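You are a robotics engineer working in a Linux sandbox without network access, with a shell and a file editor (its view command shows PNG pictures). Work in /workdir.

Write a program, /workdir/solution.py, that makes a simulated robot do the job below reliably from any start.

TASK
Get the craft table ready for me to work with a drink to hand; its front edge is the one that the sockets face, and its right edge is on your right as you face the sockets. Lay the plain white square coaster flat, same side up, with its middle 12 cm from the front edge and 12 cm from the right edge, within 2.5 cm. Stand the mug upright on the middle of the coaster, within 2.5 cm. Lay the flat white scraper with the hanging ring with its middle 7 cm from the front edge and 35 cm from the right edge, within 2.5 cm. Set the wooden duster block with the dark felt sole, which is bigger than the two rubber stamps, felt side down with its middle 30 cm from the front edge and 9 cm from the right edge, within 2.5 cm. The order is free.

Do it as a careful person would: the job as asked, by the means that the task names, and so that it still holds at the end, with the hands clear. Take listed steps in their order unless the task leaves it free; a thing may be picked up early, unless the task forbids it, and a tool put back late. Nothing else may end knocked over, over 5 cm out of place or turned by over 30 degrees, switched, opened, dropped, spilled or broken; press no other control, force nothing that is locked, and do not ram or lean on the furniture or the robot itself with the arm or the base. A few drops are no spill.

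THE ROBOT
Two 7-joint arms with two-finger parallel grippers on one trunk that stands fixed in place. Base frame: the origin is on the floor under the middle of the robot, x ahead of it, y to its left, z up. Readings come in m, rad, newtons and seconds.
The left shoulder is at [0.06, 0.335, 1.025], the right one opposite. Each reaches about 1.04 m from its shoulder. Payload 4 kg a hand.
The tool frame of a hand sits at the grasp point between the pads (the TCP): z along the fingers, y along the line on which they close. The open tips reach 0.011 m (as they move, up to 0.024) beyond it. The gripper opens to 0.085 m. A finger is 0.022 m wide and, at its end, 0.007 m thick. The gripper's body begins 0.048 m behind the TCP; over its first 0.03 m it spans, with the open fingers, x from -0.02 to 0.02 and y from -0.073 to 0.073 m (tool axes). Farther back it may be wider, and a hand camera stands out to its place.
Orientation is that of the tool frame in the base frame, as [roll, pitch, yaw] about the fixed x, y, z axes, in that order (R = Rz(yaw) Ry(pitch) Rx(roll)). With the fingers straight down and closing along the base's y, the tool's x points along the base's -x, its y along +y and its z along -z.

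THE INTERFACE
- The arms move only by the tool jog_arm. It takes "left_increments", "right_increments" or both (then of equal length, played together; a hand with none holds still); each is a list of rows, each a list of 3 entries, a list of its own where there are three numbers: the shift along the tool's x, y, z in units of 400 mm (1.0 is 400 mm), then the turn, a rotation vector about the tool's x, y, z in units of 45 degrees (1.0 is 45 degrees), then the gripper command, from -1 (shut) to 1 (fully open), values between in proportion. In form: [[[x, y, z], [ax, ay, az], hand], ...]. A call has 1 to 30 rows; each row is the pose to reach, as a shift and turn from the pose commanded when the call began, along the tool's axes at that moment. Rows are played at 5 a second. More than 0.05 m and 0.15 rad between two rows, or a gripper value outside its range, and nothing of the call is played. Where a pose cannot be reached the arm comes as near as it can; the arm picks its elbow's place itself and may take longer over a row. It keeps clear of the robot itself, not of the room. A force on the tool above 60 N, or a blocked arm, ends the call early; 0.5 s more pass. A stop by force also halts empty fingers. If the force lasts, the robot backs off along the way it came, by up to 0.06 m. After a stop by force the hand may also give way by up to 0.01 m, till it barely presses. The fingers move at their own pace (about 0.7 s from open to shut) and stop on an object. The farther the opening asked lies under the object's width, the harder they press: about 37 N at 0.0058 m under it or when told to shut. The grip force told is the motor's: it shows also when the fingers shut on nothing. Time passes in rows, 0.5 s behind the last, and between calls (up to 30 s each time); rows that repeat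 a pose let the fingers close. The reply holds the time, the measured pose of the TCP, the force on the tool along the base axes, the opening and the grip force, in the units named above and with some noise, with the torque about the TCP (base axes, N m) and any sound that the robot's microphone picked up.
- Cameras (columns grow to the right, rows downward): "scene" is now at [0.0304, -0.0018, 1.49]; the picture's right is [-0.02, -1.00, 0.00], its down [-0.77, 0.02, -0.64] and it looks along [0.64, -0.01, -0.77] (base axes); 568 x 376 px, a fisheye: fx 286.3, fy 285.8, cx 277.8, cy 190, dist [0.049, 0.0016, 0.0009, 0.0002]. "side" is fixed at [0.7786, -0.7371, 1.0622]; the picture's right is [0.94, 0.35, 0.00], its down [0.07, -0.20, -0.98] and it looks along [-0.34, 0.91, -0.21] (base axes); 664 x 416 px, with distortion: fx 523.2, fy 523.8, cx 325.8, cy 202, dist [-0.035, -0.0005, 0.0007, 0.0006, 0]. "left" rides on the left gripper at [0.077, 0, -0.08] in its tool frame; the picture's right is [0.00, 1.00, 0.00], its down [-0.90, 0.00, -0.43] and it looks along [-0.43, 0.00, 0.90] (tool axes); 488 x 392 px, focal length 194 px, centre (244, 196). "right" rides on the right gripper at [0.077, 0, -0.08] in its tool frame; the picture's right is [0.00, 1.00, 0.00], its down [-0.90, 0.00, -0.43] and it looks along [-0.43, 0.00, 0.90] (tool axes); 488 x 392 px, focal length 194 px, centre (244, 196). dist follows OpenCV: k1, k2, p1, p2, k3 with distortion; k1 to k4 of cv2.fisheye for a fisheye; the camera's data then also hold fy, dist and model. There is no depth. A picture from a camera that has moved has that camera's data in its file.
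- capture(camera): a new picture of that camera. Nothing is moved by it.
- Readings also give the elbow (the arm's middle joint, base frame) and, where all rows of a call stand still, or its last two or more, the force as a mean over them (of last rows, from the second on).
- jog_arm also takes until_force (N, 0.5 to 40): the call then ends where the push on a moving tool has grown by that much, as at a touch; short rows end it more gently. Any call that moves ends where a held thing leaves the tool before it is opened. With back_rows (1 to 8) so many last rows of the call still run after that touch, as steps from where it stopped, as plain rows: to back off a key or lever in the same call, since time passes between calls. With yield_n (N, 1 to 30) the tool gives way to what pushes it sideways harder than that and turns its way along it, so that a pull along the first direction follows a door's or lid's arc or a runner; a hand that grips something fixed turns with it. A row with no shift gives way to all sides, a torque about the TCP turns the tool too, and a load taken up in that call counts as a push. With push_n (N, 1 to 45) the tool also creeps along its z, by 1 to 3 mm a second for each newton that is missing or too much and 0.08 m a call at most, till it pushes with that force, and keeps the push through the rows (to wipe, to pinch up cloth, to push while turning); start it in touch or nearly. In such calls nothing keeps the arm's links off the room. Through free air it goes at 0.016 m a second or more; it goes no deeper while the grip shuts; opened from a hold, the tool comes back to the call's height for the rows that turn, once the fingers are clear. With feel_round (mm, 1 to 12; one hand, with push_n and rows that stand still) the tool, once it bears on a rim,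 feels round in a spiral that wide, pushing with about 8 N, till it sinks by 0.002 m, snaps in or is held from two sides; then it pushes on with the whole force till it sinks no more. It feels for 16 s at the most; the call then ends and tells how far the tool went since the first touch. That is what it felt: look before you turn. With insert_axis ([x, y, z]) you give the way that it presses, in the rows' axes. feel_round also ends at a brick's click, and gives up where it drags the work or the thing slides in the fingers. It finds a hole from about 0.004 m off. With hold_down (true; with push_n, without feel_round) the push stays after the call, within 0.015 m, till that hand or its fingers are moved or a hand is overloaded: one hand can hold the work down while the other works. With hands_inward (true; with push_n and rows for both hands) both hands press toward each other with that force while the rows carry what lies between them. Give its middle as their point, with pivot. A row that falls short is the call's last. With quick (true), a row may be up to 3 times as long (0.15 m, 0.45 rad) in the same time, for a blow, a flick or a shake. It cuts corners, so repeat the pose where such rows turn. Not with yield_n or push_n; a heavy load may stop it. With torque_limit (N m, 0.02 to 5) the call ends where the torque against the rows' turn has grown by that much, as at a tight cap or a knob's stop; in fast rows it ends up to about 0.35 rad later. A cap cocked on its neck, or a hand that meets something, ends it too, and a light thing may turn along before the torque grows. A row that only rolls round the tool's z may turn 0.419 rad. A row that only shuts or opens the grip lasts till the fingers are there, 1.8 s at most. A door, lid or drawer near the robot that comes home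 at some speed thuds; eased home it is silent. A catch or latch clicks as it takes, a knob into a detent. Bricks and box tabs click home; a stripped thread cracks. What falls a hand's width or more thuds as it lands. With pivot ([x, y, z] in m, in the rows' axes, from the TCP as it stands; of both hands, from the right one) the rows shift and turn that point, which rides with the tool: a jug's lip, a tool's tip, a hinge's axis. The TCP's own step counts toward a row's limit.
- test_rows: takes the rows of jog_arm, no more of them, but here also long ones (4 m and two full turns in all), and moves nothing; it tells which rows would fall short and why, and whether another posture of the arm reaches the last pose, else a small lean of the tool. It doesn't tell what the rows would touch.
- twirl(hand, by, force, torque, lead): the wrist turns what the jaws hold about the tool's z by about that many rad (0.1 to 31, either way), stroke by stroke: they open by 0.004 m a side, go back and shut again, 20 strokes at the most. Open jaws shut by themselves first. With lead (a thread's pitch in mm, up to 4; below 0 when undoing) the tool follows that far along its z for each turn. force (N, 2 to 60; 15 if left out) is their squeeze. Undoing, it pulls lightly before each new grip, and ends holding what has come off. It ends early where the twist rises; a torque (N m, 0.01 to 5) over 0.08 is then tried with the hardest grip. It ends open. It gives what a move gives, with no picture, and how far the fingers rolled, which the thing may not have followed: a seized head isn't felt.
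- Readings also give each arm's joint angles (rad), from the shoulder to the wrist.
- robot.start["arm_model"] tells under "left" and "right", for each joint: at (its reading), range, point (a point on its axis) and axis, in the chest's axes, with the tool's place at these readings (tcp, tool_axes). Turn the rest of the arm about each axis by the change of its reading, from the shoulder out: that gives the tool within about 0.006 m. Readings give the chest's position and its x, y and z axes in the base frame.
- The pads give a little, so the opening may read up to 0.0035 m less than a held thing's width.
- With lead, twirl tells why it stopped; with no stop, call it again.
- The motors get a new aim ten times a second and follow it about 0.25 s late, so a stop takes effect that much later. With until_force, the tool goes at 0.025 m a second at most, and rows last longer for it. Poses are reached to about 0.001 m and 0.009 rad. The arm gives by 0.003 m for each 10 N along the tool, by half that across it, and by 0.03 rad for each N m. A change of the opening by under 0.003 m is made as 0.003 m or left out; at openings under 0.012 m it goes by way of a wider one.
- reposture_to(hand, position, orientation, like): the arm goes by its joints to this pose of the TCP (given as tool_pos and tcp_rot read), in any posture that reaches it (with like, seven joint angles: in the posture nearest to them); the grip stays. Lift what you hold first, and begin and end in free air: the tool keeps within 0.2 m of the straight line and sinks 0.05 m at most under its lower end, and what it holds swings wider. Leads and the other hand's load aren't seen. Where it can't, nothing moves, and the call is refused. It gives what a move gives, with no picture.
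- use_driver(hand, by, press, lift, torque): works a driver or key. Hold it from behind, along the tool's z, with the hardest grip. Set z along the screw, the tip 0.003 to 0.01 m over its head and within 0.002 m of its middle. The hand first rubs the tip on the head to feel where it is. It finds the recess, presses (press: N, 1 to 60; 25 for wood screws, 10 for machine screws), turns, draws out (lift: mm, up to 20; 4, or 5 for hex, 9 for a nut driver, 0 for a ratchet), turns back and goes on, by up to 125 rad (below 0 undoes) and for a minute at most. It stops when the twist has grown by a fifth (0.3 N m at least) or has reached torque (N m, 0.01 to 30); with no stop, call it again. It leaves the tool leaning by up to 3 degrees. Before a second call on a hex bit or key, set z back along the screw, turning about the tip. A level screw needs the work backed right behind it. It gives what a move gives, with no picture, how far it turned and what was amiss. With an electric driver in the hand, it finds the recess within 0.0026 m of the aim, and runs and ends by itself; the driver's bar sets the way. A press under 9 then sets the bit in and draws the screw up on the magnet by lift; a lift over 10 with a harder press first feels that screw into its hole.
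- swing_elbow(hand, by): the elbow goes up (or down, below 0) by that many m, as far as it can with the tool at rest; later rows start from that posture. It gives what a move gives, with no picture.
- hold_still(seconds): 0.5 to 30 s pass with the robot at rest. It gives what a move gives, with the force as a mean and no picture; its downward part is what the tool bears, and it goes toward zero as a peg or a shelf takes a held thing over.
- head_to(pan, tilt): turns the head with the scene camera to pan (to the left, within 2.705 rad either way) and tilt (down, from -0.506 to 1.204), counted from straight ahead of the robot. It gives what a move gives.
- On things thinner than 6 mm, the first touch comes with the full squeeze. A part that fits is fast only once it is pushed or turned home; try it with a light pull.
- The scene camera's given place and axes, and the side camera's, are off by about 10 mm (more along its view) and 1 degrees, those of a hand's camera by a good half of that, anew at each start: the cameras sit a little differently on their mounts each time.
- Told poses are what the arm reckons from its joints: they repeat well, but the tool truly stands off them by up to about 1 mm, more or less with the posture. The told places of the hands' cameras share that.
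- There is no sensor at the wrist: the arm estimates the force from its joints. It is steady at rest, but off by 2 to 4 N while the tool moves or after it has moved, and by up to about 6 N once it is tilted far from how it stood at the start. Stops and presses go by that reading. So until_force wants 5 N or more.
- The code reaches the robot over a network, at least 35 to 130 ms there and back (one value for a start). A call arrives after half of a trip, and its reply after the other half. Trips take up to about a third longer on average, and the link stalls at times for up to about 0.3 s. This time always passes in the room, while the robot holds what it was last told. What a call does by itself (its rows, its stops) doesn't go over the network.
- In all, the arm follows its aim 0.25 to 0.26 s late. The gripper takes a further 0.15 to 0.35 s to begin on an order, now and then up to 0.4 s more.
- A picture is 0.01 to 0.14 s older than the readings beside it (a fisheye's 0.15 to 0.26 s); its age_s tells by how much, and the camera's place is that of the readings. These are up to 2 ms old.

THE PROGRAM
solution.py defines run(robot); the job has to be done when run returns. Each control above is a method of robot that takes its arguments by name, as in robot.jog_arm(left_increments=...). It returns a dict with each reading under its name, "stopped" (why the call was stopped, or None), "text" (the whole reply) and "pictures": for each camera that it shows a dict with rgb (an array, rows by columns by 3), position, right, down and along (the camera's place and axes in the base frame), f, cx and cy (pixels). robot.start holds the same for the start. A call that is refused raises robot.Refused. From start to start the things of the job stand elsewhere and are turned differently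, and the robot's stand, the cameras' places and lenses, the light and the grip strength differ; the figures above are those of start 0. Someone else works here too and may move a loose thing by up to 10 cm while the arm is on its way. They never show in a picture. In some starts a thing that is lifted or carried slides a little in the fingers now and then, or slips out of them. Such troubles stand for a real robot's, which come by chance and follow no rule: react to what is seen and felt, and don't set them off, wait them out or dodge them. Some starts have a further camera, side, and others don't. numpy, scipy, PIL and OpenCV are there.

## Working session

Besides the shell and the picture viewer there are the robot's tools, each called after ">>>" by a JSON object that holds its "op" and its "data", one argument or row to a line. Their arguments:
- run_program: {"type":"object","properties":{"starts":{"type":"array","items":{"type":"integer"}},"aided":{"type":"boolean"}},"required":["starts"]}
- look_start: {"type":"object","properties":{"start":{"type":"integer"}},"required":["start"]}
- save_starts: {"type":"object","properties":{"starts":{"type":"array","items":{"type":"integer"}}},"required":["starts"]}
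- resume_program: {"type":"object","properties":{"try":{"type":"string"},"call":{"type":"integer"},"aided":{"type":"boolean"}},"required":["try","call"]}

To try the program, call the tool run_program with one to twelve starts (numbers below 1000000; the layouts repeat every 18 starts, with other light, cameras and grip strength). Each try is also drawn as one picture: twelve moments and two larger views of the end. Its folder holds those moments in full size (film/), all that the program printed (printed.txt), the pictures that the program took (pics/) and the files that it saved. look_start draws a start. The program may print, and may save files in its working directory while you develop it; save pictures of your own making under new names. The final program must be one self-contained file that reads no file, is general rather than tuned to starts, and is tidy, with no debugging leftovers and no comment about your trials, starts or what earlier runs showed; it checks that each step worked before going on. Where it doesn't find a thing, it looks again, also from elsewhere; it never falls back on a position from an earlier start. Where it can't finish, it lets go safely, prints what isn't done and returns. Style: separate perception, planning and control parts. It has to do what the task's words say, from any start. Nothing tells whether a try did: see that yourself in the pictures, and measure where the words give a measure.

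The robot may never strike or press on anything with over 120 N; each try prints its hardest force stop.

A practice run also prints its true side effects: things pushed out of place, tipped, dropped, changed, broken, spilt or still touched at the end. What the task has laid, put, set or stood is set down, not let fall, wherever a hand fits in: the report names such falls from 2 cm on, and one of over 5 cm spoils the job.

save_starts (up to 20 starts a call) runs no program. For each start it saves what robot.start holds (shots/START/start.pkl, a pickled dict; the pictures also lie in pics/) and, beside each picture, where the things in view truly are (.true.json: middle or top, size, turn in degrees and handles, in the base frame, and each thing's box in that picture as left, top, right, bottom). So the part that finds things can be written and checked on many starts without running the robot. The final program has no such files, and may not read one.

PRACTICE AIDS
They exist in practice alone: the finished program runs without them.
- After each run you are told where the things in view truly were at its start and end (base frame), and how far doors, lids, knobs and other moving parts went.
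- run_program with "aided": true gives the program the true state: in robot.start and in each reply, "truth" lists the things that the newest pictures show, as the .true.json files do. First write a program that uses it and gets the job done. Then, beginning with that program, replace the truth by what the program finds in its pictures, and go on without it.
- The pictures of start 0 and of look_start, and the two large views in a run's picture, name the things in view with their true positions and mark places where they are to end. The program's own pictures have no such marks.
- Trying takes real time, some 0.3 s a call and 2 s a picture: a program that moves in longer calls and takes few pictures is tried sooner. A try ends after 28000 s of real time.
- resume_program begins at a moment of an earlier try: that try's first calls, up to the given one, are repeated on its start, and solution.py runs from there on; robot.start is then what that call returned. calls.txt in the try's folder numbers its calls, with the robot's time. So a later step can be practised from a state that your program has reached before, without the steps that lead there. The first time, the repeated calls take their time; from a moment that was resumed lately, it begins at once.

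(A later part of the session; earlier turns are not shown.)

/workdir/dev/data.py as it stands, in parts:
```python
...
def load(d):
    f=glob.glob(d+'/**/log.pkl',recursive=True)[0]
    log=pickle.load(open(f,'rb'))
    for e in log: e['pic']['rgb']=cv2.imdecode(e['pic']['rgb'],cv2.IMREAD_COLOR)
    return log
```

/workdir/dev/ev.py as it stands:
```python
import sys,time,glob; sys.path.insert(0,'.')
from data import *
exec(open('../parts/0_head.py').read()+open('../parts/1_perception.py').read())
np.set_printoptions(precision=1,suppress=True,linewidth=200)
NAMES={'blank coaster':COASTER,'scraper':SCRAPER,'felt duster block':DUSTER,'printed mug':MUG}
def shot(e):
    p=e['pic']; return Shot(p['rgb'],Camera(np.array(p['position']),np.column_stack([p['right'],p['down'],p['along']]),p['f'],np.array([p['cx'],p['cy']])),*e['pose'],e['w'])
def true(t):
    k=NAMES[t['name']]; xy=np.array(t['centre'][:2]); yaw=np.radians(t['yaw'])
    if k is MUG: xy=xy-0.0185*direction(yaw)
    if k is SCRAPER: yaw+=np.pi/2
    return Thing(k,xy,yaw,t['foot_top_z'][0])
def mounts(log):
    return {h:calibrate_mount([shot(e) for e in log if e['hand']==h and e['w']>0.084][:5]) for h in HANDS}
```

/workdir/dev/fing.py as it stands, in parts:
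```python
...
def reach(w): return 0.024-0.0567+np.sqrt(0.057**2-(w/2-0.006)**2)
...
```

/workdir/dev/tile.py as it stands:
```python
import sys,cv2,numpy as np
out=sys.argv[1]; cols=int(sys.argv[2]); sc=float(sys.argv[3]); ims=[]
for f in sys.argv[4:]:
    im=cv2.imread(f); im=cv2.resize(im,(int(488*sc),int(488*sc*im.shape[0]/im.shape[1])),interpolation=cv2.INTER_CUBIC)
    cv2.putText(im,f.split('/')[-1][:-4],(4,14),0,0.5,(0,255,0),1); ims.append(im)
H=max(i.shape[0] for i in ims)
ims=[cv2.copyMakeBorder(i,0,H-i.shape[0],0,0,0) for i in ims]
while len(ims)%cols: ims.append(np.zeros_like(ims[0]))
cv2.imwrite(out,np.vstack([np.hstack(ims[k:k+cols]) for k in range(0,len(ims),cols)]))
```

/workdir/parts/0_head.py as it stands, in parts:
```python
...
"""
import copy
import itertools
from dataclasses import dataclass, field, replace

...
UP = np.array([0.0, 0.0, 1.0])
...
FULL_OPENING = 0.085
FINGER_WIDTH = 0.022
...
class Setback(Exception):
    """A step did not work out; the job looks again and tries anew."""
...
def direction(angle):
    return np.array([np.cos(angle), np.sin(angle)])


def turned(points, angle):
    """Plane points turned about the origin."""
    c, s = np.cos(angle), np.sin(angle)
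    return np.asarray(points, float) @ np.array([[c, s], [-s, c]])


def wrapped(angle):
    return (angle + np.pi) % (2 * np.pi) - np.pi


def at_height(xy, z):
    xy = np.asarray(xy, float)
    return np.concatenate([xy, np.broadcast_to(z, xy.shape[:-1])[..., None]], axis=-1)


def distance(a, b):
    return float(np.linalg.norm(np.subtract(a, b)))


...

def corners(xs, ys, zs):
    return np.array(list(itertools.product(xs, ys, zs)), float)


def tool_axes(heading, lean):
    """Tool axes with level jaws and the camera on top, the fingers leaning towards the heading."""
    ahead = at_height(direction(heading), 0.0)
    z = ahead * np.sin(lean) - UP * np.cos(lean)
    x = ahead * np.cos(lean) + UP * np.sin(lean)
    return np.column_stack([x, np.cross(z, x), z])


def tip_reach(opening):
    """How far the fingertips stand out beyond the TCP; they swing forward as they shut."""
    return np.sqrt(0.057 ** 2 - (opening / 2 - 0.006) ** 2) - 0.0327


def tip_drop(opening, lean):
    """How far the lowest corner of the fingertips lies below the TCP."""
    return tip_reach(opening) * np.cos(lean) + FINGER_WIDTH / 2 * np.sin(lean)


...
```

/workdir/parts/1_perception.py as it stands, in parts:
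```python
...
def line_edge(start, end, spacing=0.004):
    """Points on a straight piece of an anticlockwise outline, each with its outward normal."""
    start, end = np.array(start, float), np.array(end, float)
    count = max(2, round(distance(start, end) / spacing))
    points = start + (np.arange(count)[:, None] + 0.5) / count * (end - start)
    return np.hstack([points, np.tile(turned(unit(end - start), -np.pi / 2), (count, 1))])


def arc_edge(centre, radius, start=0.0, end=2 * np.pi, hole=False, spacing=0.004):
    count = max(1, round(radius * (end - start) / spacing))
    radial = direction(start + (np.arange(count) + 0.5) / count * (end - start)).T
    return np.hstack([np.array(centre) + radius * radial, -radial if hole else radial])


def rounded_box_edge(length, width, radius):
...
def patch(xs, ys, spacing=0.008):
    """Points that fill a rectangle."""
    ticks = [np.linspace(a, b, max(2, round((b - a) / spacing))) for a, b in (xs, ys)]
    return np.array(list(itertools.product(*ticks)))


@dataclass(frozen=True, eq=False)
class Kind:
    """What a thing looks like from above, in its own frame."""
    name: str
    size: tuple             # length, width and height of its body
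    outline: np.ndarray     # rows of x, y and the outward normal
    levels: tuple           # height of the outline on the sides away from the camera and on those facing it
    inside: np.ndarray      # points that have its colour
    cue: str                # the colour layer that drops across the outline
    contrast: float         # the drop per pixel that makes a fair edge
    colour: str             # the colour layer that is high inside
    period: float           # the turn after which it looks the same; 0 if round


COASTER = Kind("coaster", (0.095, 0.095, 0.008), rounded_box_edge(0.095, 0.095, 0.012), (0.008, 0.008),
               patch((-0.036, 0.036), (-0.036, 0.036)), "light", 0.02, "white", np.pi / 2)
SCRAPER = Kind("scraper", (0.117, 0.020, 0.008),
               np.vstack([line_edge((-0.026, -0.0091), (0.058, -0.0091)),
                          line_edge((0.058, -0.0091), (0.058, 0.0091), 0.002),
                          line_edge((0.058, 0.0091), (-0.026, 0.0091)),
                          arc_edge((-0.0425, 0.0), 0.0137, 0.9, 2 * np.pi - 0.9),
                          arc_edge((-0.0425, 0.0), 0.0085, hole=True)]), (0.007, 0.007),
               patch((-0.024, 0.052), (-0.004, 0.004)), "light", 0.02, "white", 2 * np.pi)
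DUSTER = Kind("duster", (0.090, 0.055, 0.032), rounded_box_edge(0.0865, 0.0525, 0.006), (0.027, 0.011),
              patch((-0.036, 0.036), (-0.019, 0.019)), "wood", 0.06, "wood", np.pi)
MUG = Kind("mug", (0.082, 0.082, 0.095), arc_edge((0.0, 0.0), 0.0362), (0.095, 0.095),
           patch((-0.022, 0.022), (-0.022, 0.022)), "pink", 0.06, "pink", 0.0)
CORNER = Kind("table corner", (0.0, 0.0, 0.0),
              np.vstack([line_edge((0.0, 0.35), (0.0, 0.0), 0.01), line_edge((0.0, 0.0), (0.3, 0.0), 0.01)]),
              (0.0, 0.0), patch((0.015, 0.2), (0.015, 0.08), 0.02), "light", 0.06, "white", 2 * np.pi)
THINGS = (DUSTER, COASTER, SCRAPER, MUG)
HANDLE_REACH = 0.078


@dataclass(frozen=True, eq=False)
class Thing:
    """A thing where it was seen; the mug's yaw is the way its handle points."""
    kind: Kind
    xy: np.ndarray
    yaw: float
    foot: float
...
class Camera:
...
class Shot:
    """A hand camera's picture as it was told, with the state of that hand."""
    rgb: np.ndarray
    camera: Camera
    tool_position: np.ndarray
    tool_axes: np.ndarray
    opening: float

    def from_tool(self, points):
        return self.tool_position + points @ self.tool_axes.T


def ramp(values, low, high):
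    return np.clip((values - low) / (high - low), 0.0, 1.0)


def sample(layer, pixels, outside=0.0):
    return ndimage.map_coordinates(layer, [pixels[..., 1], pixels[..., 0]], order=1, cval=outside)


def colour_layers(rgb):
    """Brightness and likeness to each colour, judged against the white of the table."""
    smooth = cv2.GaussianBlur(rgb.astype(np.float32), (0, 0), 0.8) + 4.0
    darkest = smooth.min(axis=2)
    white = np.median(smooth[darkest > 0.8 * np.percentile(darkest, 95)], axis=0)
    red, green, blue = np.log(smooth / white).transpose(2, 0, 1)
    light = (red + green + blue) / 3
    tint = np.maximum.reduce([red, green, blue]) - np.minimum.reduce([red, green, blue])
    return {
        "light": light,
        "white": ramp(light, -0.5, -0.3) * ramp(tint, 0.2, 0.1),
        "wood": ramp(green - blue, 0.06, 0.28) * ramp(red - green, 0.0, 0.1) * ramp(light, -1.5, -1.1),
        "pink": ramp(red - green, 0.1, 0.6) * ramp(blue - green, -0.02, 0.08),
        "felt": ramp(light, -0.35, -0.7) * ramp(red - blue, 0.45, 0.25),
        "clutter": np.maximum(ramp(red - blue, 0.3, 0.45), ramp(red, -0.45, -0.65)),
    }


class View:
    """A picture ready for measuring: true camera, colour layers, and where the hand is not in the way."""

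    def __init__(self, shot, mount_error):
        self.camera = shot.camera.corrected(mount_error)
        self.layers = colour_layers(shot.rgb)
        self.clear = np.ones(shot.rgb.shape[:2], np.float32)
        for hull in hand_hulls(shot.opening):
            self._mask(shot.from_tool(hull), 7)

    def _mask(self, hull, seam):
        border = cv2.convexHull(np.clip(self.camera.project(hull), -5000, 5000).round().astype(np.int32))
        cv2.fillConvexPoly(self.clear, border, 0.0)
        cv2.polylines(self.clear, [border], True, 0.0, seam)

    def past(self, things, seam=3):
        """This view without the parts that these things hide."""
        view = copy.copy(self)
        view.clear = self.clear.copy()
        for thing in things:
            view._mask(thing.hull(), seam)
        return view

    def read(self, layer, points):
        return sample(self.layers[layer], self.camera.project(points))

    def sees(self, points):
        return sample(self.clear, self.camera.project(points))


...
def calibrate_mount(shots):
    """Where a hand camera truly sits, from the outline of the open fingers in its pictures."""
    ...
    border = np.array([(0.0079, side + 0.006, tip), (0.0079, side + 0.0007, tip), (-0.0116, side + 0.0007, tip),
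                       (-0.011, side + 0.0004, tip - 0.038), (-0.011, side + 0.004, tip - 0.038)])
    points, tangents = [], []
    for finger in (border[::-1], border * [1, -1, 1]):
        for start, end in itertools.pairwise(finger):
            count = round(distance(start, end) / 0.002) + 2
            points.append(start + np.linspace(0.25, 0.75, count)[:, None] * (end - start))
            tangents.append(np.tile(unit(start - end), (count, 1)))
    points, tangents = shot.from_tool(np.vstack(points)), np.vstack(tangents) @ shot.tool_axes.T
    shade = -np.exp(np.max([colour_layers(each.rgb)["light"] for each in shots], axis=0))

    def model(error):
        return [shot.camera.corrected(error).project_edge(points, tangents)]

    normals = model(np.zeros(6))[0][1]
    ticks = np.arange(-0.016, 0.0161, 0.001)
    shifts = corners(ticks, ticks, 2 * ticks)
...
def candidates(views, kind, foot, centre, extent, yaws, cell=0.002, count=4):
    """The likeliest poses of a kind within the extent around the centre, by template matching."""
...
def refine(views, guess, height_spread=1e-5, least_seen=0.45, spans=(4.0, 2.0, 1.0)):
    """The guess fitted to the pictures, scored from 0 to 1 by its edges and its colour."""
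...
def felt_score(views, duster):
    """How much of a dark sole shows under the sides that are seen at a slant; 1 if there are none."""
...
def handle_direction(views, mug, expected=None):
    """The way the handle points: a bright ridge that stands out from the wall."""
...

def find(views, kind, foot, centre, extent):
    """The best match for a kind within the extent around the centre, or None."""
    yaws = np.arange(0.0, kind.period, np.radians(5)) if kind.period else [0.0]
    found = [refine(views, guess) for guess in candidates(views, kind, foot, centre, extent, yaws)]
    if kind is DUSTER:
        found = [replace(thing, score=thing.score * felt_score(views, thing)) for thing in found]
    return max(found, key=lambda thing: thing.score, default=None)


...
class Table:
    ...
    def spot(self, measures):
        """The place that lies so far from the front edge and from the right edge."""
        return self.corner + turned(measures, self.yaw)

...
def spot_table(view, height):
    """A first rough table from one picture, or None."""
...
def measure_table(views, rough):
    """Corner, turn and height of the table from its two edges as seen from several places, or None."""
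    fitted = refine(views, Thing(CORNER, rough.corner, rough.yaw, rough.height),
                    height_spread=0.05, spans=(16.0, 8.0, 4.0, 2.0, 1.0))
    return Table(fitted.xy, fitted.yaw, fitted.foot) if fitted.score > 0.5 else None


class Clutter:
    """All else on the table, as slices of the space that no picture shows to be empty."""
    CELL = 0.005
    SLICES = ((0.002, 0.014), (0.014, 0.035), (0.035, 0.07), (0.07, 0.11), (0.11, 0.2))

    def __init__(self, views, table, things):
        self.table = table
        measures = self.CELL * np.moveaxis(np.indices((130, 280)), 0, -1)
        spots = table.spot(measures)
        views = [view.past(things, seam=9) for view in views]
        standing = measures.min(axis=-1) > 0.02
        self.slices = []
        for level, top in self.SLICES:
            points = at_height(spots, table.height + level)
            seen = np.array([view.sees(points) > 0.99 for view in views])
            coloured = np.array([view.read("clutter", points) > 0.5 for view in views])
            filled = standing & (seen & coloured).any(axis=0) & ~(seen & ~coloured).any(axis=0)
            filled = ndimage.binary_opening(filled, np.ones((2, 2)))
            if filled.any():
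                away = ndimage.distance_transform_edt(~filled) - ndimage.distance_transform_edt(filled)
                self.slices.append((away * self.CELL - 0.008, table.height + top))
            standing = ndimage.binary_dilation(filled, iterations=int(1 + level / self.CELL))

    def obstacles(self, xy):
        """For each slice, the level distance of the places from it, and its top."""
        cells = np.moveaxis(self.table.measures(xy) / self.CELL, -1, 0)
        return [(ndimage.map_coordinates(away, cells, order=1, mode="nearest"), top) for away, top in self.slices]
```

```bash
cd /workdir && cat > dev/layouts.py <<'EOF'
import json,glob,numpy as np
def layout(i):
    T={}
    for f in sorted(glob.glob(f'/workdir/shots/{i}/pics/*.true.json')):
        for t in json.load(open(f))['things']: T[t['name']]=t
    return T
if __name__=='__main__':
    for i in range(18):
        T=layout(i); X=np.array(T['craft table top']['top'][:2])-[0.42,0.76]
        s=f'{i:2d} X0={X[0]:.2f} Y0={X[1]:.2f}'
        for n in('blank coaster','printed mug','scraper','felt duster block'):
            t=T.get(n)
            if t is None: s+=f' | {n} ?'; continue
            c=np.array(t['centre'][:2])-X
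            if 'mug' in n: c-=0.0185*np.array([np.cos(np.radians(t['yaw'])),np.sin(np.radians(t['yaw']))])
            s+=f" | {n.split()[-1][:7]} {c[0]:.3f},{c[1]:.3f},{t['yaw']:.0f}"
        print(s)
    T=layout(0); X=np.array(T['craft table top']['top'][:2])-[0.42,0.76]
    for n,t in T.items(): print(n,{k:(np.round(np.array(v)-[*X,0.74],3).tolist() if k in('centre','top') else v) for k,v in t.items() if k not in('name','box')})
EOF
python3 dev/layouts.py
```

```text
 0 X0=0.45 Y0=-0.35 | coaster 0.135,0.685,-8 | mug 0.083,0.376,-90 | scraper 0.231,0.228,-93 | block 0.315,0.265,-1
 1 X0=0.45 Y0=-0.40 | coaster 0.152,0.793,126 | mug 0.175,0.426,-90 | scraper 0.231,0.228,-93 | block 0.315,0.265,-1
 2 X0=0.40 Y0=-0.40 | coaster 0.122,0.598,67 | mug 0.122,0.470,-90 | scraper 0.231,0.228,-93 | block 0.315,0.265,-1
 3 X0=0.45 Y0=-0.35 | coaster 0.213,0.831,-103 | mug 0.224,0.422,-90 | scraper 0.231,0.228,-93 | block 0.315,0.265,-1
 4 X0=0.45 Y0=-0.25 | coaster 0.131,0.838,-6 | mug 0.186,0.534,-90 | scraper 0.231,0.228,-93 | block 0.315,0.265,-1
 5 X0=0.55 Y0=-0.30 | coaster 0.077,0.708,-88 | mug 0.035,0.487,-90 | scraper 0.231,0.228,-93 | block 0.315,0.265,-1
 6 X0=0.55 Y0=-0.35 | coaster 0.130,0.846,149 | mug 0.209,0.599,-90 | scraper 0.231,0.228,-93 | block 0.315,0.265,-1
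 7 X0=0.55 Y0=-0.45 | coaster 0.091,0.709,152 | mug 0.085,0.419,-90 | scraper 0.231,0.228,-93 | block 0.315,0.265,-1
 8 X0=0.40 Y0=-0.40 | coaster 0.057,0.778,171 | mug 0.070,0.363,-90 | scraper 0.231,0.228,-93 | block 0.315,0.265,-1
 9 X0=0.45 Y0=-0.40 | coaster 0.055,0.843,-144 | mug 0.215,0.728,-90 | scraper 0.231,0.228,-93 | block 0.315,0.265,-1
10 X0=0.40 Y0=-0.30 | coaster 0.179,0.821,-147 | mug 0.094,0.529,-90 | scraper 0.231,0.228,-93 | block 0.315,0.265,-1
11 X0=0.45 Y0=-0.35 | coaster 0.129,0.843,-111 | mug 0.056,0.333,-90 | scraper 0.231,0.228,-93 | block 0.315,0.265,-1
12 X0=0.45 Y0=-0.40 | coaster 0.153,0.636,-125 | mug 0.100,0.377,-90 | scraper 0.231,0.228,-93 | block 0.315,0.265,-1
13 X0=0.50 Y0=-0.40 | coaster 0.103,0.686,106 | mug 0.127,0.512,-90 | scraper 0.231,0.228,-93 | block 0.315,0.265,-1
14 X0=0.50 Y0=-0.35 | coaster 0.156,0.755,113 | mug 0.140,0.596,-90 | scraper 0.231,0.228,-93 | block 0.315,0.265,-1
15 X0=0.50 Y0=-0.40 | coaster 0.089,0.872,47 | mug 0.082,0.324,-90 | scraper 0.231,0.228,-93 | block 0.315,0.265,-1
16 X0=0.40 Y0=-0.35 | coaster 0.078,0.844,33 | mug 0.131,0.505,-90 | scraper 0.231,0.228,-93 | block 0.315,0.265,-1
17 X0=0.60 Y0=-0.25 | coaster 0.106,0.696,17 | mug 0.134,0.365,-90 | scraper 0.231,0.228,-93 | block 0.315,0.265,-1
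blank coaster {'centre': [0.135, 0.685, 0.004], 'size': [0.095, 0.095, 0.008], 'yaw': -8.0, 'tilt': 0, 'foot_top_z': [0.74, 0.748]}
craft table top {'top': [0.42, 0.76, 0.0], 'size': [1.46, 0.8], 'yaw': -90.0}
printed mug {'centre': [0.083, 0.357, 0.047], 'size': [0.119, 0.082, 0.095], 'yaw': -90.0, 'tilt': 0, 'foot_top_z': [0.74, 0.835], 'handles': [[0.533, -0.045, 0.794]]}
scraper {'centre': [0.231, 0.228, 0.004], 'size': [0.032, 0.008, 0.117], 'yaw': -93.0, 'tilt': 90, 'foot_top_z': [0.74, 0.748]}
felt duster block {'centre': [0.315, 0.265, 0.016], 'size': [0.09, 0.055, 0.032], 'yaw': -1.0, 'tilt': 0, 'foot_top_z': [0.74, 0.772]}
```

```bash
cd /workdir && python3 dev/tile.py dev/t.png 3 1.2 runs/005_start23/pics/0{03_right,08_right,10_right,06_left,26_left,28_left}.png
```

```text
(no output)
```

View /workdir/dev/t.png

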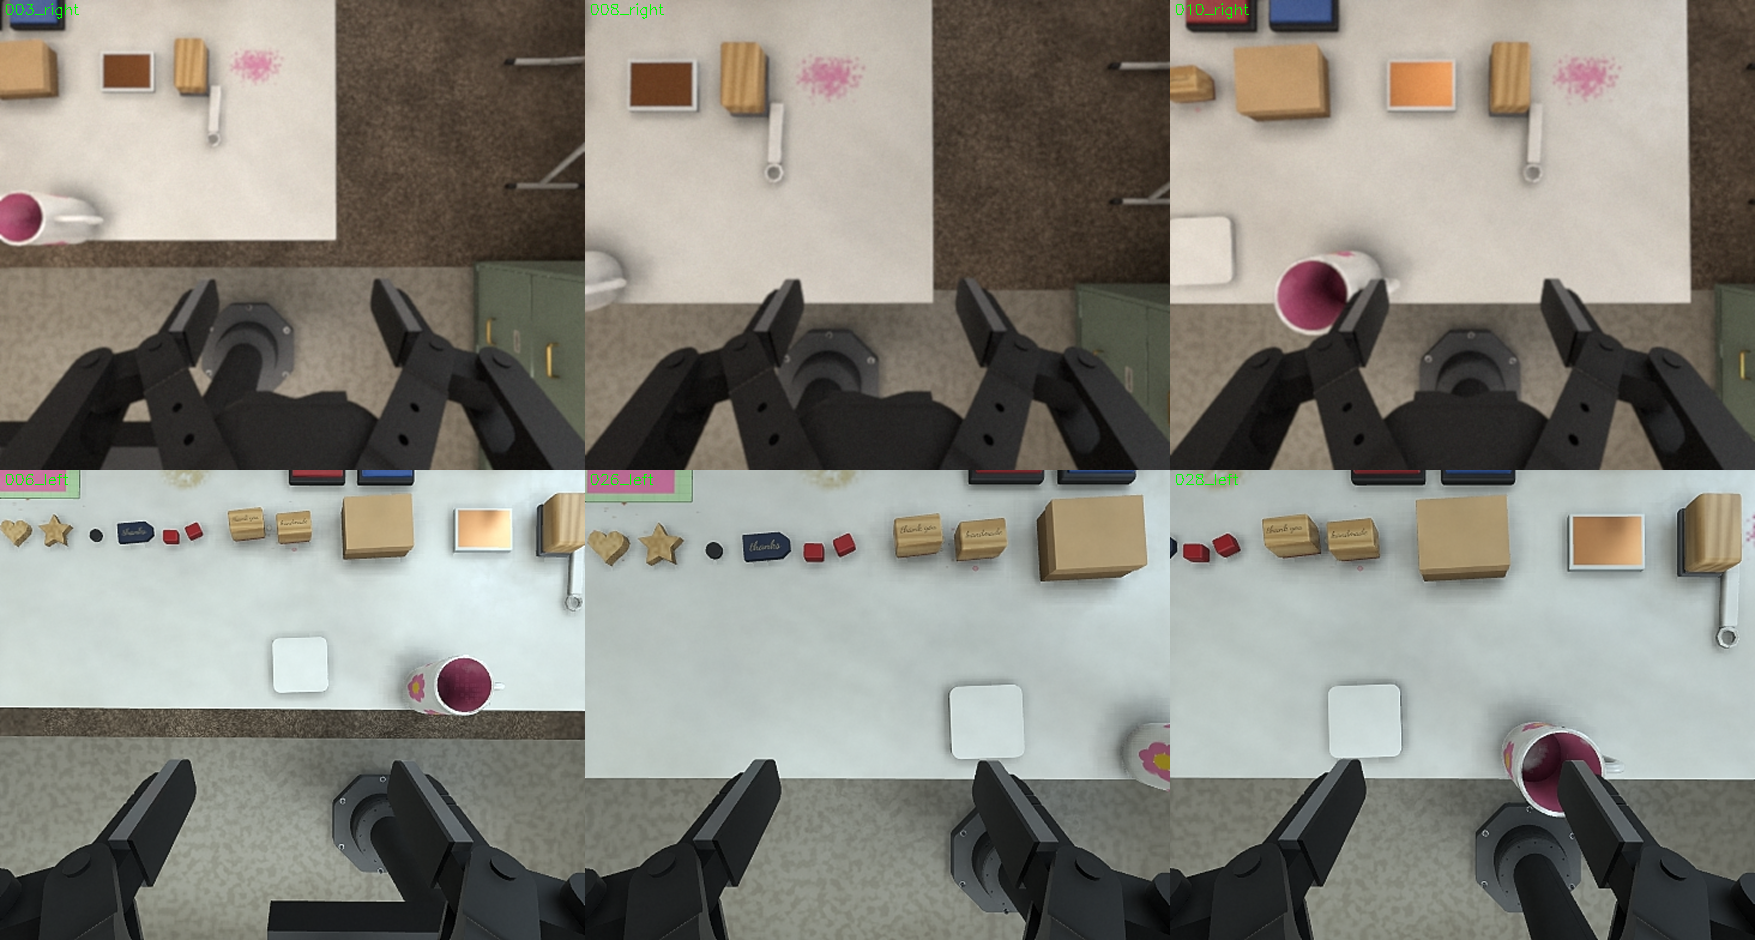

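```bash
cd /workdir && cut -c1-210 runs/004_start17/printed.txt | grep -v "^ *$" | grep -E "^(left|right) (t|rep)" | sed -E 's/ q \[[^]]*\]//' | head -60; grep -h -i "short" runs/00[234]*/printed.txt | cut -c1-500 | head -5
```

```text
right rep t 9.3 err [0.3 0.2 0.1] [ 0.0005 -0.0037 -0.0017] [0.16, -0.295, 1.432] None
left rep t 20.0 err [ 0.  -0.1 -0.3] [0.0014 0.0033 0.0007] [0.1268, 0.376, 1.438] None
right t 23.4 err [ 0.1 -1.   0.7] [ 0.0011 -0.0003  0.0016] F [0.2, 1.8, 1.6] w 0.0851 0.1 p [0.8491 0.014  0.8727] 
right t 25.2 err [ 0.6  0.  -0.2] [ 0.0011 -0.0003  0.0016] F [0.1, 0.6, 0.3] w 0.0851 0.1 p [0.8896 0.015  0.8168] 
right t 26.2 err [0.  0.2 0.6] [0.0011 0.0017 0.0006] F [-0.3, 0.4, 0.1] w 0.0851 0.0 p [0.909  0.0152 0.8076] 
right t 28.3 err [ 0.5  0.7 -0.1] [0.0011 0.0007 0.0026] F [-0.7, 2.1, -0.1] w 0.0851 0.0 p [0.9095 0.0157 0.7719] 
right t 30.3 err [0.4 0.7 0.1] [0.0011 0.0007 0.0026] F [-0.4, 2.2, -0.3] w 0.0532 37.8 p [0.9094 0.0157 0.7721] 
right t 31.6 err [-0.2  0.3  0.3] [0.0011 0.0017 0.0016] F [-0.5, 1.8, -0.6] w 0.0532 37.6 p [0.9088 0.0153 0.7903] 
right t 34.1 err [-0.3 -0.2  0.4] [ 0.0024 -0.0003  0.0031] F [-1.4, 1.5, 1.0] w 0.0532 38.0 p [ 0.8937 -0.1602  0.7904] 
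right t 37.0 err [ 0.2  1.  12.3] [-0.0003 -0.0012  0.0012] F [-0.7, 1.9, 0.8] w 0.0532 37.8 p [ 0.8942 -0.159   0.7723] stopped in row 11 (right hand): the force on the tool changed by as mu
right t 38.1 err [-0.4 -0.8 -0.5] [ 0.0013 -0.      0.0015] F [-1.1, 2.0, 0.2] w 0.0848 0.0 p [ 0.8938 -0.1598  0.7718] 
right t 39.4 err [-0.3 -0.4 -0.3] [ 0.0013 -0.      0.0015] F [-1.4, 1.0, 1.9] w 0.0848 0.0 p [ 0.8435 -0.1602  0.8715] 
right t 41.1 err [-0.1  0.1 -0.9] [-0.0035  0.0051 -0.0013] F [0.1, 0.7, 0.2] w 0.0448 0.0 p [ 0.7909 -0.0219  0.8431] 
right t 42.3 err [0.5 0.1 0.6] [-0.0027  0.004  -0.0007] F [-0.6, 1.0, 0.0] w 0.0448 0.2 p [ 0.8215 -0.0219  0.7896] 
right t 43.1 err [0.3 0.  0.3] [-0.0027  0.004  -0.0007] F [-0.2, 0.8, -0.1] w 0.0448 0.1 p [ 0.8213 -0.022   0.7893] 
right t 46.1 err [ 0.3  0.7 10.1] [ 0.0005 -0.0002  0.0007] F [-0.3, -0.3, 1.0] w 0.0448 0.0 p [ 0.8213 -0.0213  0.7641] stopped in row 12 (right hand): the force on the tool changed by as mu
right t 46.8 err [ 0.4 -1.   0.1] [0. 0. 0.] F [-0.3, 0.7, -0.9] w 0.0448 0.0 p [ 0.8217 -0.0223  0.7682] 
right t 48.3 err [ 0.2 -0.5 -0.1] [0. 0. 0.] F [-0.2, 0.3, -0.2] w 0.0199 37.6 p [ 0.8215 -0.0218  0.768 ] 
right t 49.7 err [ 0.  -0.5  0.1] [0. 0. 0.] F [0.3, 0.6, -1.3] w 0.0199 38.0 p [ 0.8213 -0.0218  0.7882] 
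right t 51.6 err [ 0.  -0.4 -1. ] [0. 0. 0.] F [0.1, -0.4, 0.1] w 0.0199 38.3 p [ 0.8013 -0.0217  0.7871] 
right t 54.3 err [-0.3 -0.3  9.9] [-0.0001 -0.001  -0.    ] F [0.2, 0.5, 0.5] w 0.0199 37.8 p [ 0.801  -0.0216  0.768 ] stopped in row 11 (right hand): the force on the tool changed by as mu
right t 55.6 err [-0.1 -0.2 -0.4] [0.0009 0.001  0.0006] F [0.3, 0.5, 0.1] w 0.0448 0.1 p [ 0.8009 -0.0218  0.7676] 
right t 57.1 err [0.2 0.2 0.2] [ 0.0008 -0.      0.0006] F [-0.2, -0.1, 1.0] w 0.0448 0.0 p [ 0.7511 -0.0216  0.8978] 
right t 60.3 err [0.  1.3 1.7] [ 0.0014 -0.0037 -0.0043] F [0.5, 1.0, 0.3] w 0.0848 0.1 p [ 0.5    -0.4487  1.0017] 
left t 63.1 err [ 0.4 -0.1 -1.7] [0.006  0.0057 0.0034] F [-1.7, -1.1, -1.0] w 0.0347 0.1 p [0.7413 0.1518 0.9253] 
left t 64.1 err [ 0.1  0.4 -1.8] [0.0043 0.0031 0.003 ] F [-1.1, 0.1, -1.4] w 0.0347 0.0 p [0.741  0.1523 0.8702] 
left t 65.0 err [-0.   0.4 -2.1] [0.0043 0.0031 0.003 ] F [-0.9, 1.4, -1.5] w 0.0347 0.0 p [0.7409 0.1523 0.8699] 
left t 67.5 err [-0.2  0.6 -2.6] [0.0046 0.004  0.003 ] F [-2.1, -0.3, 0.7] w 0.0347 0.1 p [0.7407 0.1525 0.8244] 
left t 69.0 err [-0.3  0.5 -1.7] [0.0073 0.0033 0.002 ] F [-1.8, -1.4, 0.4] w 0.0076 37.6 p [0.7406 0.1524 0.8253] 
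left t 70.4 err [ 0.3  0.8 -2.1] [-0.0001  0.0053  0.0023] F [-1.8, -0.2, -4.8] w 0.0112 9.5 p [0.7412 0.1527 0.8429] 
left t 72.2 err [-0.2  0.8 -2.1] [0.0012 0.0029 0.0039] F [-1.2, -0.7, -3.5] w 0.0073 37.5 p [0.8107 0.2027 0.8429] 
left t 74.7 err [ 0.1  0.8 14. ] [-0.0015  0.0077  0.0026] F [-1.2, -0.4, -1.9] w 0.0073 37.5 p [0.811  0.2027 0.829 ] stopped in row 9 (left hand): the force on the tool changed by as much
left t 76.0 err [-0.5 -0.4  0.1] [0. 0. 0.] F [-0.9, -0.7, -0.7] w 0.0347 0.1 p [0.8105 0.2023 0.8291] 
left t 77.3 err [-0.8  0.1  0. ] [ 0.0018 -0.0005  0.0007] F [-1.8, -0.6, -0.1] w 0.0347 0.2 p [0.8097 0.2024 0.9291] 
left t 78.7 err [-0.9  0.3  0. ] [-0.0011 -0.0029 -0.0044] F [-1.6, -0.2, -2.5] w 0.0347 0.0 p [0.8126 0.2027 0.927 ] 
left t 79.7 err [-0.1  0.4 -0.8] [-0.0005 -0.0031 -0.005 ] F [-2.4, -1.4, -0.9] w 0.0347 0.1 p [0.8134 0.2028 0.8712] 
left t 80.6 err [-0.4  0.2 -0.4] [ 0.     -0.0012 -0.005 ] F [-1.5, -0.9, 0.2] w 0.0347 0.0 p [0.8131 0.2026 0.8716] 
left t 83.1 err [ 0.2  0.3 -0.9] [ 0.     -0.0012 -0.005 ] F [-2.5, 0.3, -2.6] w 0.0347 0.0 p [0.8137 0.2027 0.8261] 
left t 84.6 err [ 0.1 -0.5  0.1] [ 0.0003 -0.0002 -0.003 ] F [-1.7, -2.8, -0.8] w 0.0092 38.0 p [0.8136 0.2019 0.8271] 
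left t 86.2 err [-0.2  0.2 -0.7] [ 0.0044 -0.0013 -0.004 ] F [-2.4, -1.2, -4.1] w 0.0092 37.7 p [0.8133 0.2026 0.8443] 
left t 87.2 err [ 0.5  0.  -0.7] [ 0.0046 -0.0035 -0.0054] F [-3.4, -1.4, -3.7] w 0.0092 37.7 p [0.814  0.2124 0.8443] 
left t 89.9 err [ 0.4  0.2 12. ] [ 0.0033  0.001  -0.0051] F [-1.4, -0.8, -2.8] w 0.0092 37.5 p [0.8139 0.2126 0.827 ] stopped in row 10 (left hand): the force on the tool changed by as muc
left t 91.3 err [0.  0.  0.2] [-0.0005 -0.0019  0.    ] F [-1.9, -0.2, -1.0] w 0.0347 0.0 p [0.8139 0.2126 0.8272] 
left t 92.5 err [-1.2  0.3 -0.6] [0.0021 0.0015 0.0011] F [-1.0, 0.9, -1.2] w 0.0347 0.0 p [0.8127 0.2129 0.9266] 
left t 95.3 err [-1.1 -1.  -1.9] [-0.0032 -0.0037  0.0035] F [-1.4, 0.0, -1.8] w 0.0851 0.0 p [0.7029 0.445  0.9221] 
left t 98.6 err [-1.2 -0.3 -1.5] [-0.0014 -0.0037  0.0043] F [-0.6, -1.1, -0.3] w 0.0 30.4 p [0.7028 0.4457 0.7925] 
left t 99.4 err [-1.1 -0.4 -1.3] [-0.0014 -0.0037  0.0043] F [-0.6, -1.0, -0.3] w 0.0 31.0 p [0.7029 0.4456 0.7927] 
left t 101.9 err [-1.2 -0.3 10.4] [-0.0014 -0.0037  0.0043] F [-1.5, -1.4, 2.3] w 0.0 30.9 p [0.7028 0.4457 0.7744] stopped in row 10 (left hand): the force on the tool changed by as muc
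left t 105.3 err [ 3.2  3.8 -0.1] [ 0.0031 -0.0114  0.0039] F [-1.4, 3.9, 8.9] w 0.0 27.6 p [0.6832 0.2538 0.7743] 
left t 109.5 err [0.2 1.1 0.1] [-0.0021 -0.0053  0.0035] F [-2.0, 2.2, 5.5] w 0.0 28.2 p [0.6802 0.0011 0.7745] 
left t 112.1 err [-2.1  1.1  0. ] [-0.0004 -0.0078  0.0018] F [-1.2, 1.2, 1.3] w 0.0 28.1 p [ 0.7179 -0.1289  0.7744] 
left t 113.3 err [-1.6 -0.5 -4. ] [ 0.0003  0.0014 -0.0004] F [-0.6, 0.5, -3.1] w 0.0 30.2 p [ 0.7163 -0.1294  0.8704] 
{'stopped': None, 'text': 'right hand would fall short: row 1 (row 1: joint 4 at its end (1 is at the shoulder); short by 0.027 m and 0.0 rad; no clear posture reaches the last pose from here; it does with the tool turned by [0.332, -0.367, 0.157] rad about the base axes)', 'right hand would fall short': 'row 1 (row 1: joint 4 at its end (1 is at the shoulder); short by 0.027 m and 0.0 rad; no clear posture reaches the last pose from here; it does with the tool turned by [0.332, -0.367, 0.157] r
```

```bash
cd /workdir/dev && cat e6.py e7.py && timeout 500 python3 e7.py 2>&1 | tail -20
```

```text
exec(open('ev.py').read())
res={}; T=0
for d in sorted(glob.glob(sys.argv[1])):
    log=load(d); M=mounts(log)
    for i,e in enumerate(log):
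        v=View(shot(e),M[e['hand']])
        for n,k in NAMES.items():
            tr=true(e['known'][n]) if n in e['known'] else None
            if tr is None: continue
            vis=v.sees(tr.place(tr.kind.outline[:,:2],tr.top)).mean()
            t0=time.time(); F=find([v],k,0.74,v.camera.position[:2]+[0.08,0],(0.25,0.35)); T+=time.time()-t0
            good=[f.score for f in F if distance(f.xy,tr.xy)<0.012]; bad=[f for f in F if distance(f.xy,tr.xy)>=0.012]
            inroi=np.all(np.abs(tr.xy-v.camera.position[:2]-[0.08,0])<[0.25,0.35])
            if vis>0.5 and inroi: res.setdefault((n,'true'),[]).append((round(-max(good+[0]),2),d[-2:],i))
            X=np.array(log[-1]['known']['craft table top']['top'][:2])-[0.42,0.76]
            if bad: res.setdefault((n,'false'),[]).append((round(bad[0].score,2),d[-2:],i,np.round(bad[0].xy-X,2).tolist()))
for k,r in sorted(res.items()): print(k,len(r),[(float(a[0]),*a[1:]) for a in sorted(r,reverse=True)[:6]])
print(T)
exec(open('ev.py').read())
ims=[]
for s in range(18,27):
    log=load(f'../runs/005_start{s}'); M=mounts(log); n='printed mug'; c=0
    for e in log[::-1][1:]:
        if n not in e['truth']: continue
        v=View(shot(e),M[e['hand']]); th=true(e['truth'][n]); S=0.001
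        if v.sees(th.place(MUG.outline[:,:2],th.top)).mean()<0.8 or c>=3: continue
        g=np.stack(np.meshgrid(np.arange(0.1,-0.1,-S),np.arange(0.1,-0.1,-S),indexing='ij'),-1)
        px=v.camera.project(at_height(th.xy+g,th.foot+0.075)).astype(np.float32); c+=1
        im=cv2.remap(np.clip(200+v.layers['light']*350,0,255).astype(np.uint8),px[...,0],px[...,1],cv2.INTER_CUBIC); ims.append(im)
while len(ims)%9: ims.append(ims[0]*0)
cv2.imwrite('t.png',np.vstack([np.hstack(ims[k:k+9]) for k in range(0,len(ims),9)]))
```

```bash
cd /workdir && python3 - <<'EOF'
import re
h=open('parts/0_head.py').read()
h=h.replace("from dataclasses import dataclass, field, replace","from dataclasses import dataclass, replace")
h=h.replace("import copy\nimport itertools","import copy\nimport functools\nimport itertools")
h=h.replace('''def corners(xs, ys, zs):
    return np.array(list(itertools.product(xs, ys, zs)), float)

''','''def ramp(values, low, high):
    """0 at low and beyond, 1 at high and beyond."""
    return np.clip((values - low) / (high - low), 0.0, 1.0)


def corners(xs, ys, zs):
    return np.array(list(itertools.product(xs, ys, zs)), float)


def mileage(way):
    """The distance covered up to each point of a way."""
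    return np.concatenate([[0.0], np.linalg.norm(np.diff(way, axis=0), axis=1).cumsum()])


def interpolate(points, marks, at):
    return np.column_stack([np.interp(at, marks, column) for column in np.transpose(points)])


@dataclass(frozen=True, eq=False)
class Pose:
    """Where a tool frame is; the columns of axes are its x, y and z."""
    position: np.ndarray
    axes: np.ndarray

    @property
    def height(self):
        return self.position[2]

    def shifted(self, shift):
        return Pose(self.position + shift, self.axes)

    def at(self, height):
        return self.shifted((height - self.height) * UP)

    def place(self, points):
        return self.position + points @ self.axes.T

    def turn_to(self, other):
        """The rotation vector, in this frame's axes, that leads to the other's axes."""
        return Rotation.from_matrix(self.axes.T @ other.axes).as_rotvec()

''')
h=h.replace('''def tip_drop(opening, lean):
    """How far the lowest corner of the fingertips lies below the TCP."""
    return tip_reach(opening) * np.cos(lean) + FINGER_WIDTH / 2 * np.sin(lean)
''','''def lowest_corner(opening):
    """The point (tool frame) midway between the lowest corners of the leaning fingertips."""
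    return np.array([-FINGER_WIDTH / 2, 0.0, tip_reach(opening)])
''')
h+='''

def hand_spheres(opening):
    """Centres (tool frame) and radii of spheres that stand for the fingers, the hand, its camera and the wrist."""
    side, tip = opening / 2, tip_reach(opening)
    finger = np.array([(0.0, side + 0.004, tip - 0.010, 0.011), (0.0, side + 0.007, tip - 0.030, 0.014),
                       (0.0, side + 0.014, tip - 0.052, 0.020), (0.0, 0.05, -0.07, 0.022)])
    body = np.array([(0.0, 0.0, -0.10, 0.045), (0.0, 0.0, -0.15, 0.047), (0.0, 0.0, -0.21, 0.052),
                     (0.045, 0.0, -0.11, 0.03), (0.077, 0.0, -0.09, 0.03)])
    spheres = np.vstack([finger, finger * [1, -1, 1, 1], body])
    return spheres[:, :3], spheres[:, 3]
'''
open('parts/0_head.py','w').write(h.rstrip('\n')+'\n\n\n')

p=open('parts/1_perception.py').read()
p=p.replace('''def ramp(values, low, high):
    return np.clip((values - low) / (high - low), 0.0, 1.0)


''','')
a=p.index('@dataclass(frozen=True, eq=False)\nclass Kind'); b=p.index('@dataclass(frozen=True, eq=False)\nclass Camera')
p=p[:a]+'''@dataclass(frozen=True, eq=False)
class Kind:
    """What a thing looks like from above, in its own frame."""
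    name: str
    size: tuple             # length, width and height of its body
    discs: tuple            # x and radius of discs that cover its footprint
    outline: np.ndarray     # rows of x, y and the outward normal
    levels: tuple           # height of the outline on the sides away from the camera and on those facing it
    inside: np.ndarray      # points that have its colour
    colour: str             # the colour layer that is high inside
    cue: str                # the colour layer that drops across the outline
    contrast: float         # the drop per pixel that makes a fair edge
    period: float           # the turn after which it looks the same; 0 if round


COASTER = Kind(
    "coaster", size=(0.095, 0.095, 0.008), discs=((0.0, 0.062),),
    outline=rounded_box_edge(0.095, 0.095, 0.012), levels=(0.008, 0.008),
    inside=patch((-0.036, 0.036), (-0.036, 0.036)), colour="white", cue="light", contrast=0.02, period=np.pi / 2)
SCRAPER = Kind(
    "scraper", size=(0.117, 0.032, 0.008), discs=((-0.042, 0.016), (-0.012, 0.014), (0.018, 0.014), (0.047, 0.014)),
    outline=np.vstack([line_edge((-0.026, -0.0091), (0.058, -0.0091)),
                       line_edge((0.058, -0.0091), (0.058, 0.0091), 0.002),
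                       line_edge((0.058, 0.0091), (-0.026, 0.0091)),
                       arc_edge((-0.0425, 0.0), 0.0137, 0.9, 2 * np.pi - 0.9),
                       arc_edge((-0.0425, 0.0), 0.0085, hole=True)]), levels=(0.007, 0.007),
    inside=patch((-0.024, 0.052), (-0.004, 0.004)), colour="white", cue="light", contrast=0.02, period=2 * np.pi)
DUSTER = Kind(
    "duster", size=(0.090, 0.055, 0.032), discs=((-0.02, 0.035), (0.02, 0.035)),
    outline=rounded_box_edge(0.0865, 0.0525, 0.006), levels=(0.027, 0.011),
    inside=patch((-0.036, 0.036), (-0.019, 0.019)), colour="wood", cue="wood", contrast=0.06, period=np.pi)
MUG = Kind(
    "mug", size=(0.082, 0.082, 0.095), discs=((0.0, 0.041), (0.05, 0.01), (0.068, 0.01)),
    outline=arc_edge((0.0, 0.0), 0.0362), levels=(0.095, 0.095),
    inside=patch((-0.022, 0.022), (-0.022, 0.022)), colour="pink", cue="pink", contrast=0.06, period=0.0)
CORNER = Kind(
    "table corner", size=(0.0, 0.0, 0.0), discs=(),
    outline=np.vstack([line_edge((0.0, 0.35), (0.0, 0.0), 0.01), line_edge((0.0, 0.0), (0.3, 0.0), 0.01)]),
    levels=(0.0, 0.0), inside=patch((0.015, 0.2), (0.015, 0.08), 0.02),
    colour="white", cue="light", contrast=0.06, period=2 * np.pi)
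HANDLE_LENGTH = 0.037
LEAST_SCORE = 0.6


@dataclass(frozen=True, eq=False)
class Thing:
    """A thing at a place; the mug's yaw is the way its handle points."""
    kind: Kind
    xy: np.ndarray
    yaw: float
    foot: float
    score: float = 0.0

    @property
    def top(self):
        return self.foot + self.kind.size[2]

    @property
    def base(self):
        return at_height(self.xy, self.foot)

    def place(self, points, z):
        return at_height(self.xy + turned(points, self.yaw), z)

    def hull(self):
        """Points round the body at its foot and at its top."""
        length, width, _ = self.kind.size
        border = arc_edge((0.0, 0.0), width / 2) if self.kind is MUG else rounded_box_edge(length, width, 0.005)
        return np.vstack([self.place(border[:, :2], z) for z in (self.foot, self.top)])

    def gap(self, xy):
        """The level distance of places from its footprint."""
        return np.min([np.linalg.norm(xy - self.xy - x * direction(self.yaw), axis=-1) - radius
                       for x, radius in self.kind.discs], axis=0)


'''+p[b:]
p=p.replace('''    tool_position: np.ndarray
    tool_axes: np.ndarray
    opening: float

    def from_tool(self, points):
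        return self.tool_position + points @ self.tool_axes.T
''','''    tool: Pose
    opening: float
''')
p=p.replace("shot.from_tool(","shot.tool.place(").replace("shot.tool_axes.T","shot.tool.axes.T")
a=p.index('def find(views'); b=p.index('@dataclass(frozen=True, eq=False)\nclass Table')
p=p[:a]+'''def find(views, kind, foot, centre, extent, hint=None, allowed=lambda thing: True):
    """The best match for a kind within the extent around the centre, or None if there is no fair one."""
    yaws = np.arange(0.0, kind.period, np.radians(5)) if kind.period else [0.0]
    guesses = candidates(views, kind, foot, centre, extent, yaws) + ([hint] if hint else [])
    found = [refine(views, guess) for guess in guesses]
    if kind is DUSTER:
        found = [replace(thing, score=thing.score * felt_score(views, thing)) for thing in found]
    found = [thing for thing in found if thing.score > LEAST_SCORE and allowed(thing)]
    return max(found, key=lambda thing: thing.score, default=None)


'''+p[b:]
a=p.index('class Clutter')
p=p[:a]+'''class Clutter:
    """All else on the table: the coloured or dark space that no picture shows to be empty."""
    CELL = 0.005
    SLICES = ((0.002, 0.014), (0.014, 0.04))

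    def __init__(self, views, table, things):
        self.table = table
        measures = self.CELL * np.moveaxis(np.indices((130, 280)), 0, -1)
        views = [view.past(things, seam=9) for view in views]
        filled = measures.min(axis=-1) > 0.02
        self.slices = []
        for level, top in self.SLICES:
            points = at_height(table.spot(measures), table.height + level)
            seen = np.array([view.sees(points) > 0.99 for view in views])
            coloured = np.array([view.read("clutter", points) > 0.5 for view in views])
            filled &= (seen & coloured).any(axis=0) & ~(seen & ~coloured).any(axis=0)
            filled = ndimage.binary_opening(filled, np.ones((2, 2)))
            if filled.any():
                away = ndimage.distance_transform_edt(~filled) - ndimage.distance_transform_edt(filled)
                self.slices.append((away * self.CELL - 0.008, table.height + top))

    def obstacles(self, xy):
        """For each slice, the level distance of the places from it, and its top."""
        cells = np.moveaxis(self.table.measures(xy) / self.CELL, -1, 0)
        return [(ndimage.map_coordinates(away, cells, order=1, mode="nearest"), top) for away, top in self.slices]

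    def covers(self, xy):
        return any(gap[0] < -0.008 for gap, _ in self.obstacles(np.array([xy])))


@dataclass(frozen=True, eq=False)
class Scene:
    """What is known of the table and all on it."""
    table: Table
    clutter: Clutter
    things: dict

    def having(self, thing):
        return replace(self, things={**self.things, thing.kind: thing})

    def others(self, kind):
        return [thing for thing in self.things.values() if thing.kind is not kind]

    def obstacles(self, xy, but):
        """For everything but one kind, the level distance of the places from it, and its top."""
        return self.clutter.obstacles(xy) + [(thing.gap(xy), thing.top) for thing in self.others(but)]

    def resting(self, thing):
        """The thing with its foot on what lies under it."""
        coaster = self.things.get(COASTER)
        on_coaster = thing.kind is MUG and coaster and distance(thing.xy, coaster.xy) < 0.045
        return replace(thing, foot=coaster.top if on_coaster else self.table.height)


def unhidden(views, kind, things):
    """The views without what the things that are taller than this kind hide."""
    return [view.past([thing for thing in things if thing.kind.size[2] > kind.size[2]]) for view in views]


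def recognise(views, table, known):
    """The things of the job that the views show; each is first sought where it was last seen."""
    found = {}
    for kind in (MUG, DUSTER, COASTER, SCRAPER):
        clear, last = unhidden(views, kind, found.values()), known.get(kind)
        thing = last and find(clear, kind, last.foot, last.xy, (0.13, 0.13), hint=last)
        thing = thing or find(clear, kind, table.height, table.spot((0.24, 0.6)), (0.24, 0.6))
        if thing:
            found[kind] = replace(thing, yaw=handle_direction(views, thing)) if kind is MUG else thing
    return found


def track(view, scene, kind):
    """A thing as one close view shows it, at or near the place where it is expected, or None."""
    last = scene.things[kind]
    thing = find(unhidden([view], kind, scene.others(kind)), kind, last.foot, last.xy, (0.13, 0.13), hint=last,
                 allowed=lambda match: not scene.clutter.covers(match.xy))
    if thing is None:
        return None
    if kind is MUG:
        return replace(thing, yaw=handle_direction([view], thing, expected=last.yaw))
    return replace(thing, yaw=thing.yaw - kind.period * np.round((thing.yaw - last.yaw) / kind.period))


def still_there(view, scene, kind):
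    """Whether a view from close by, with much of the thing hidden, bears out its place."""
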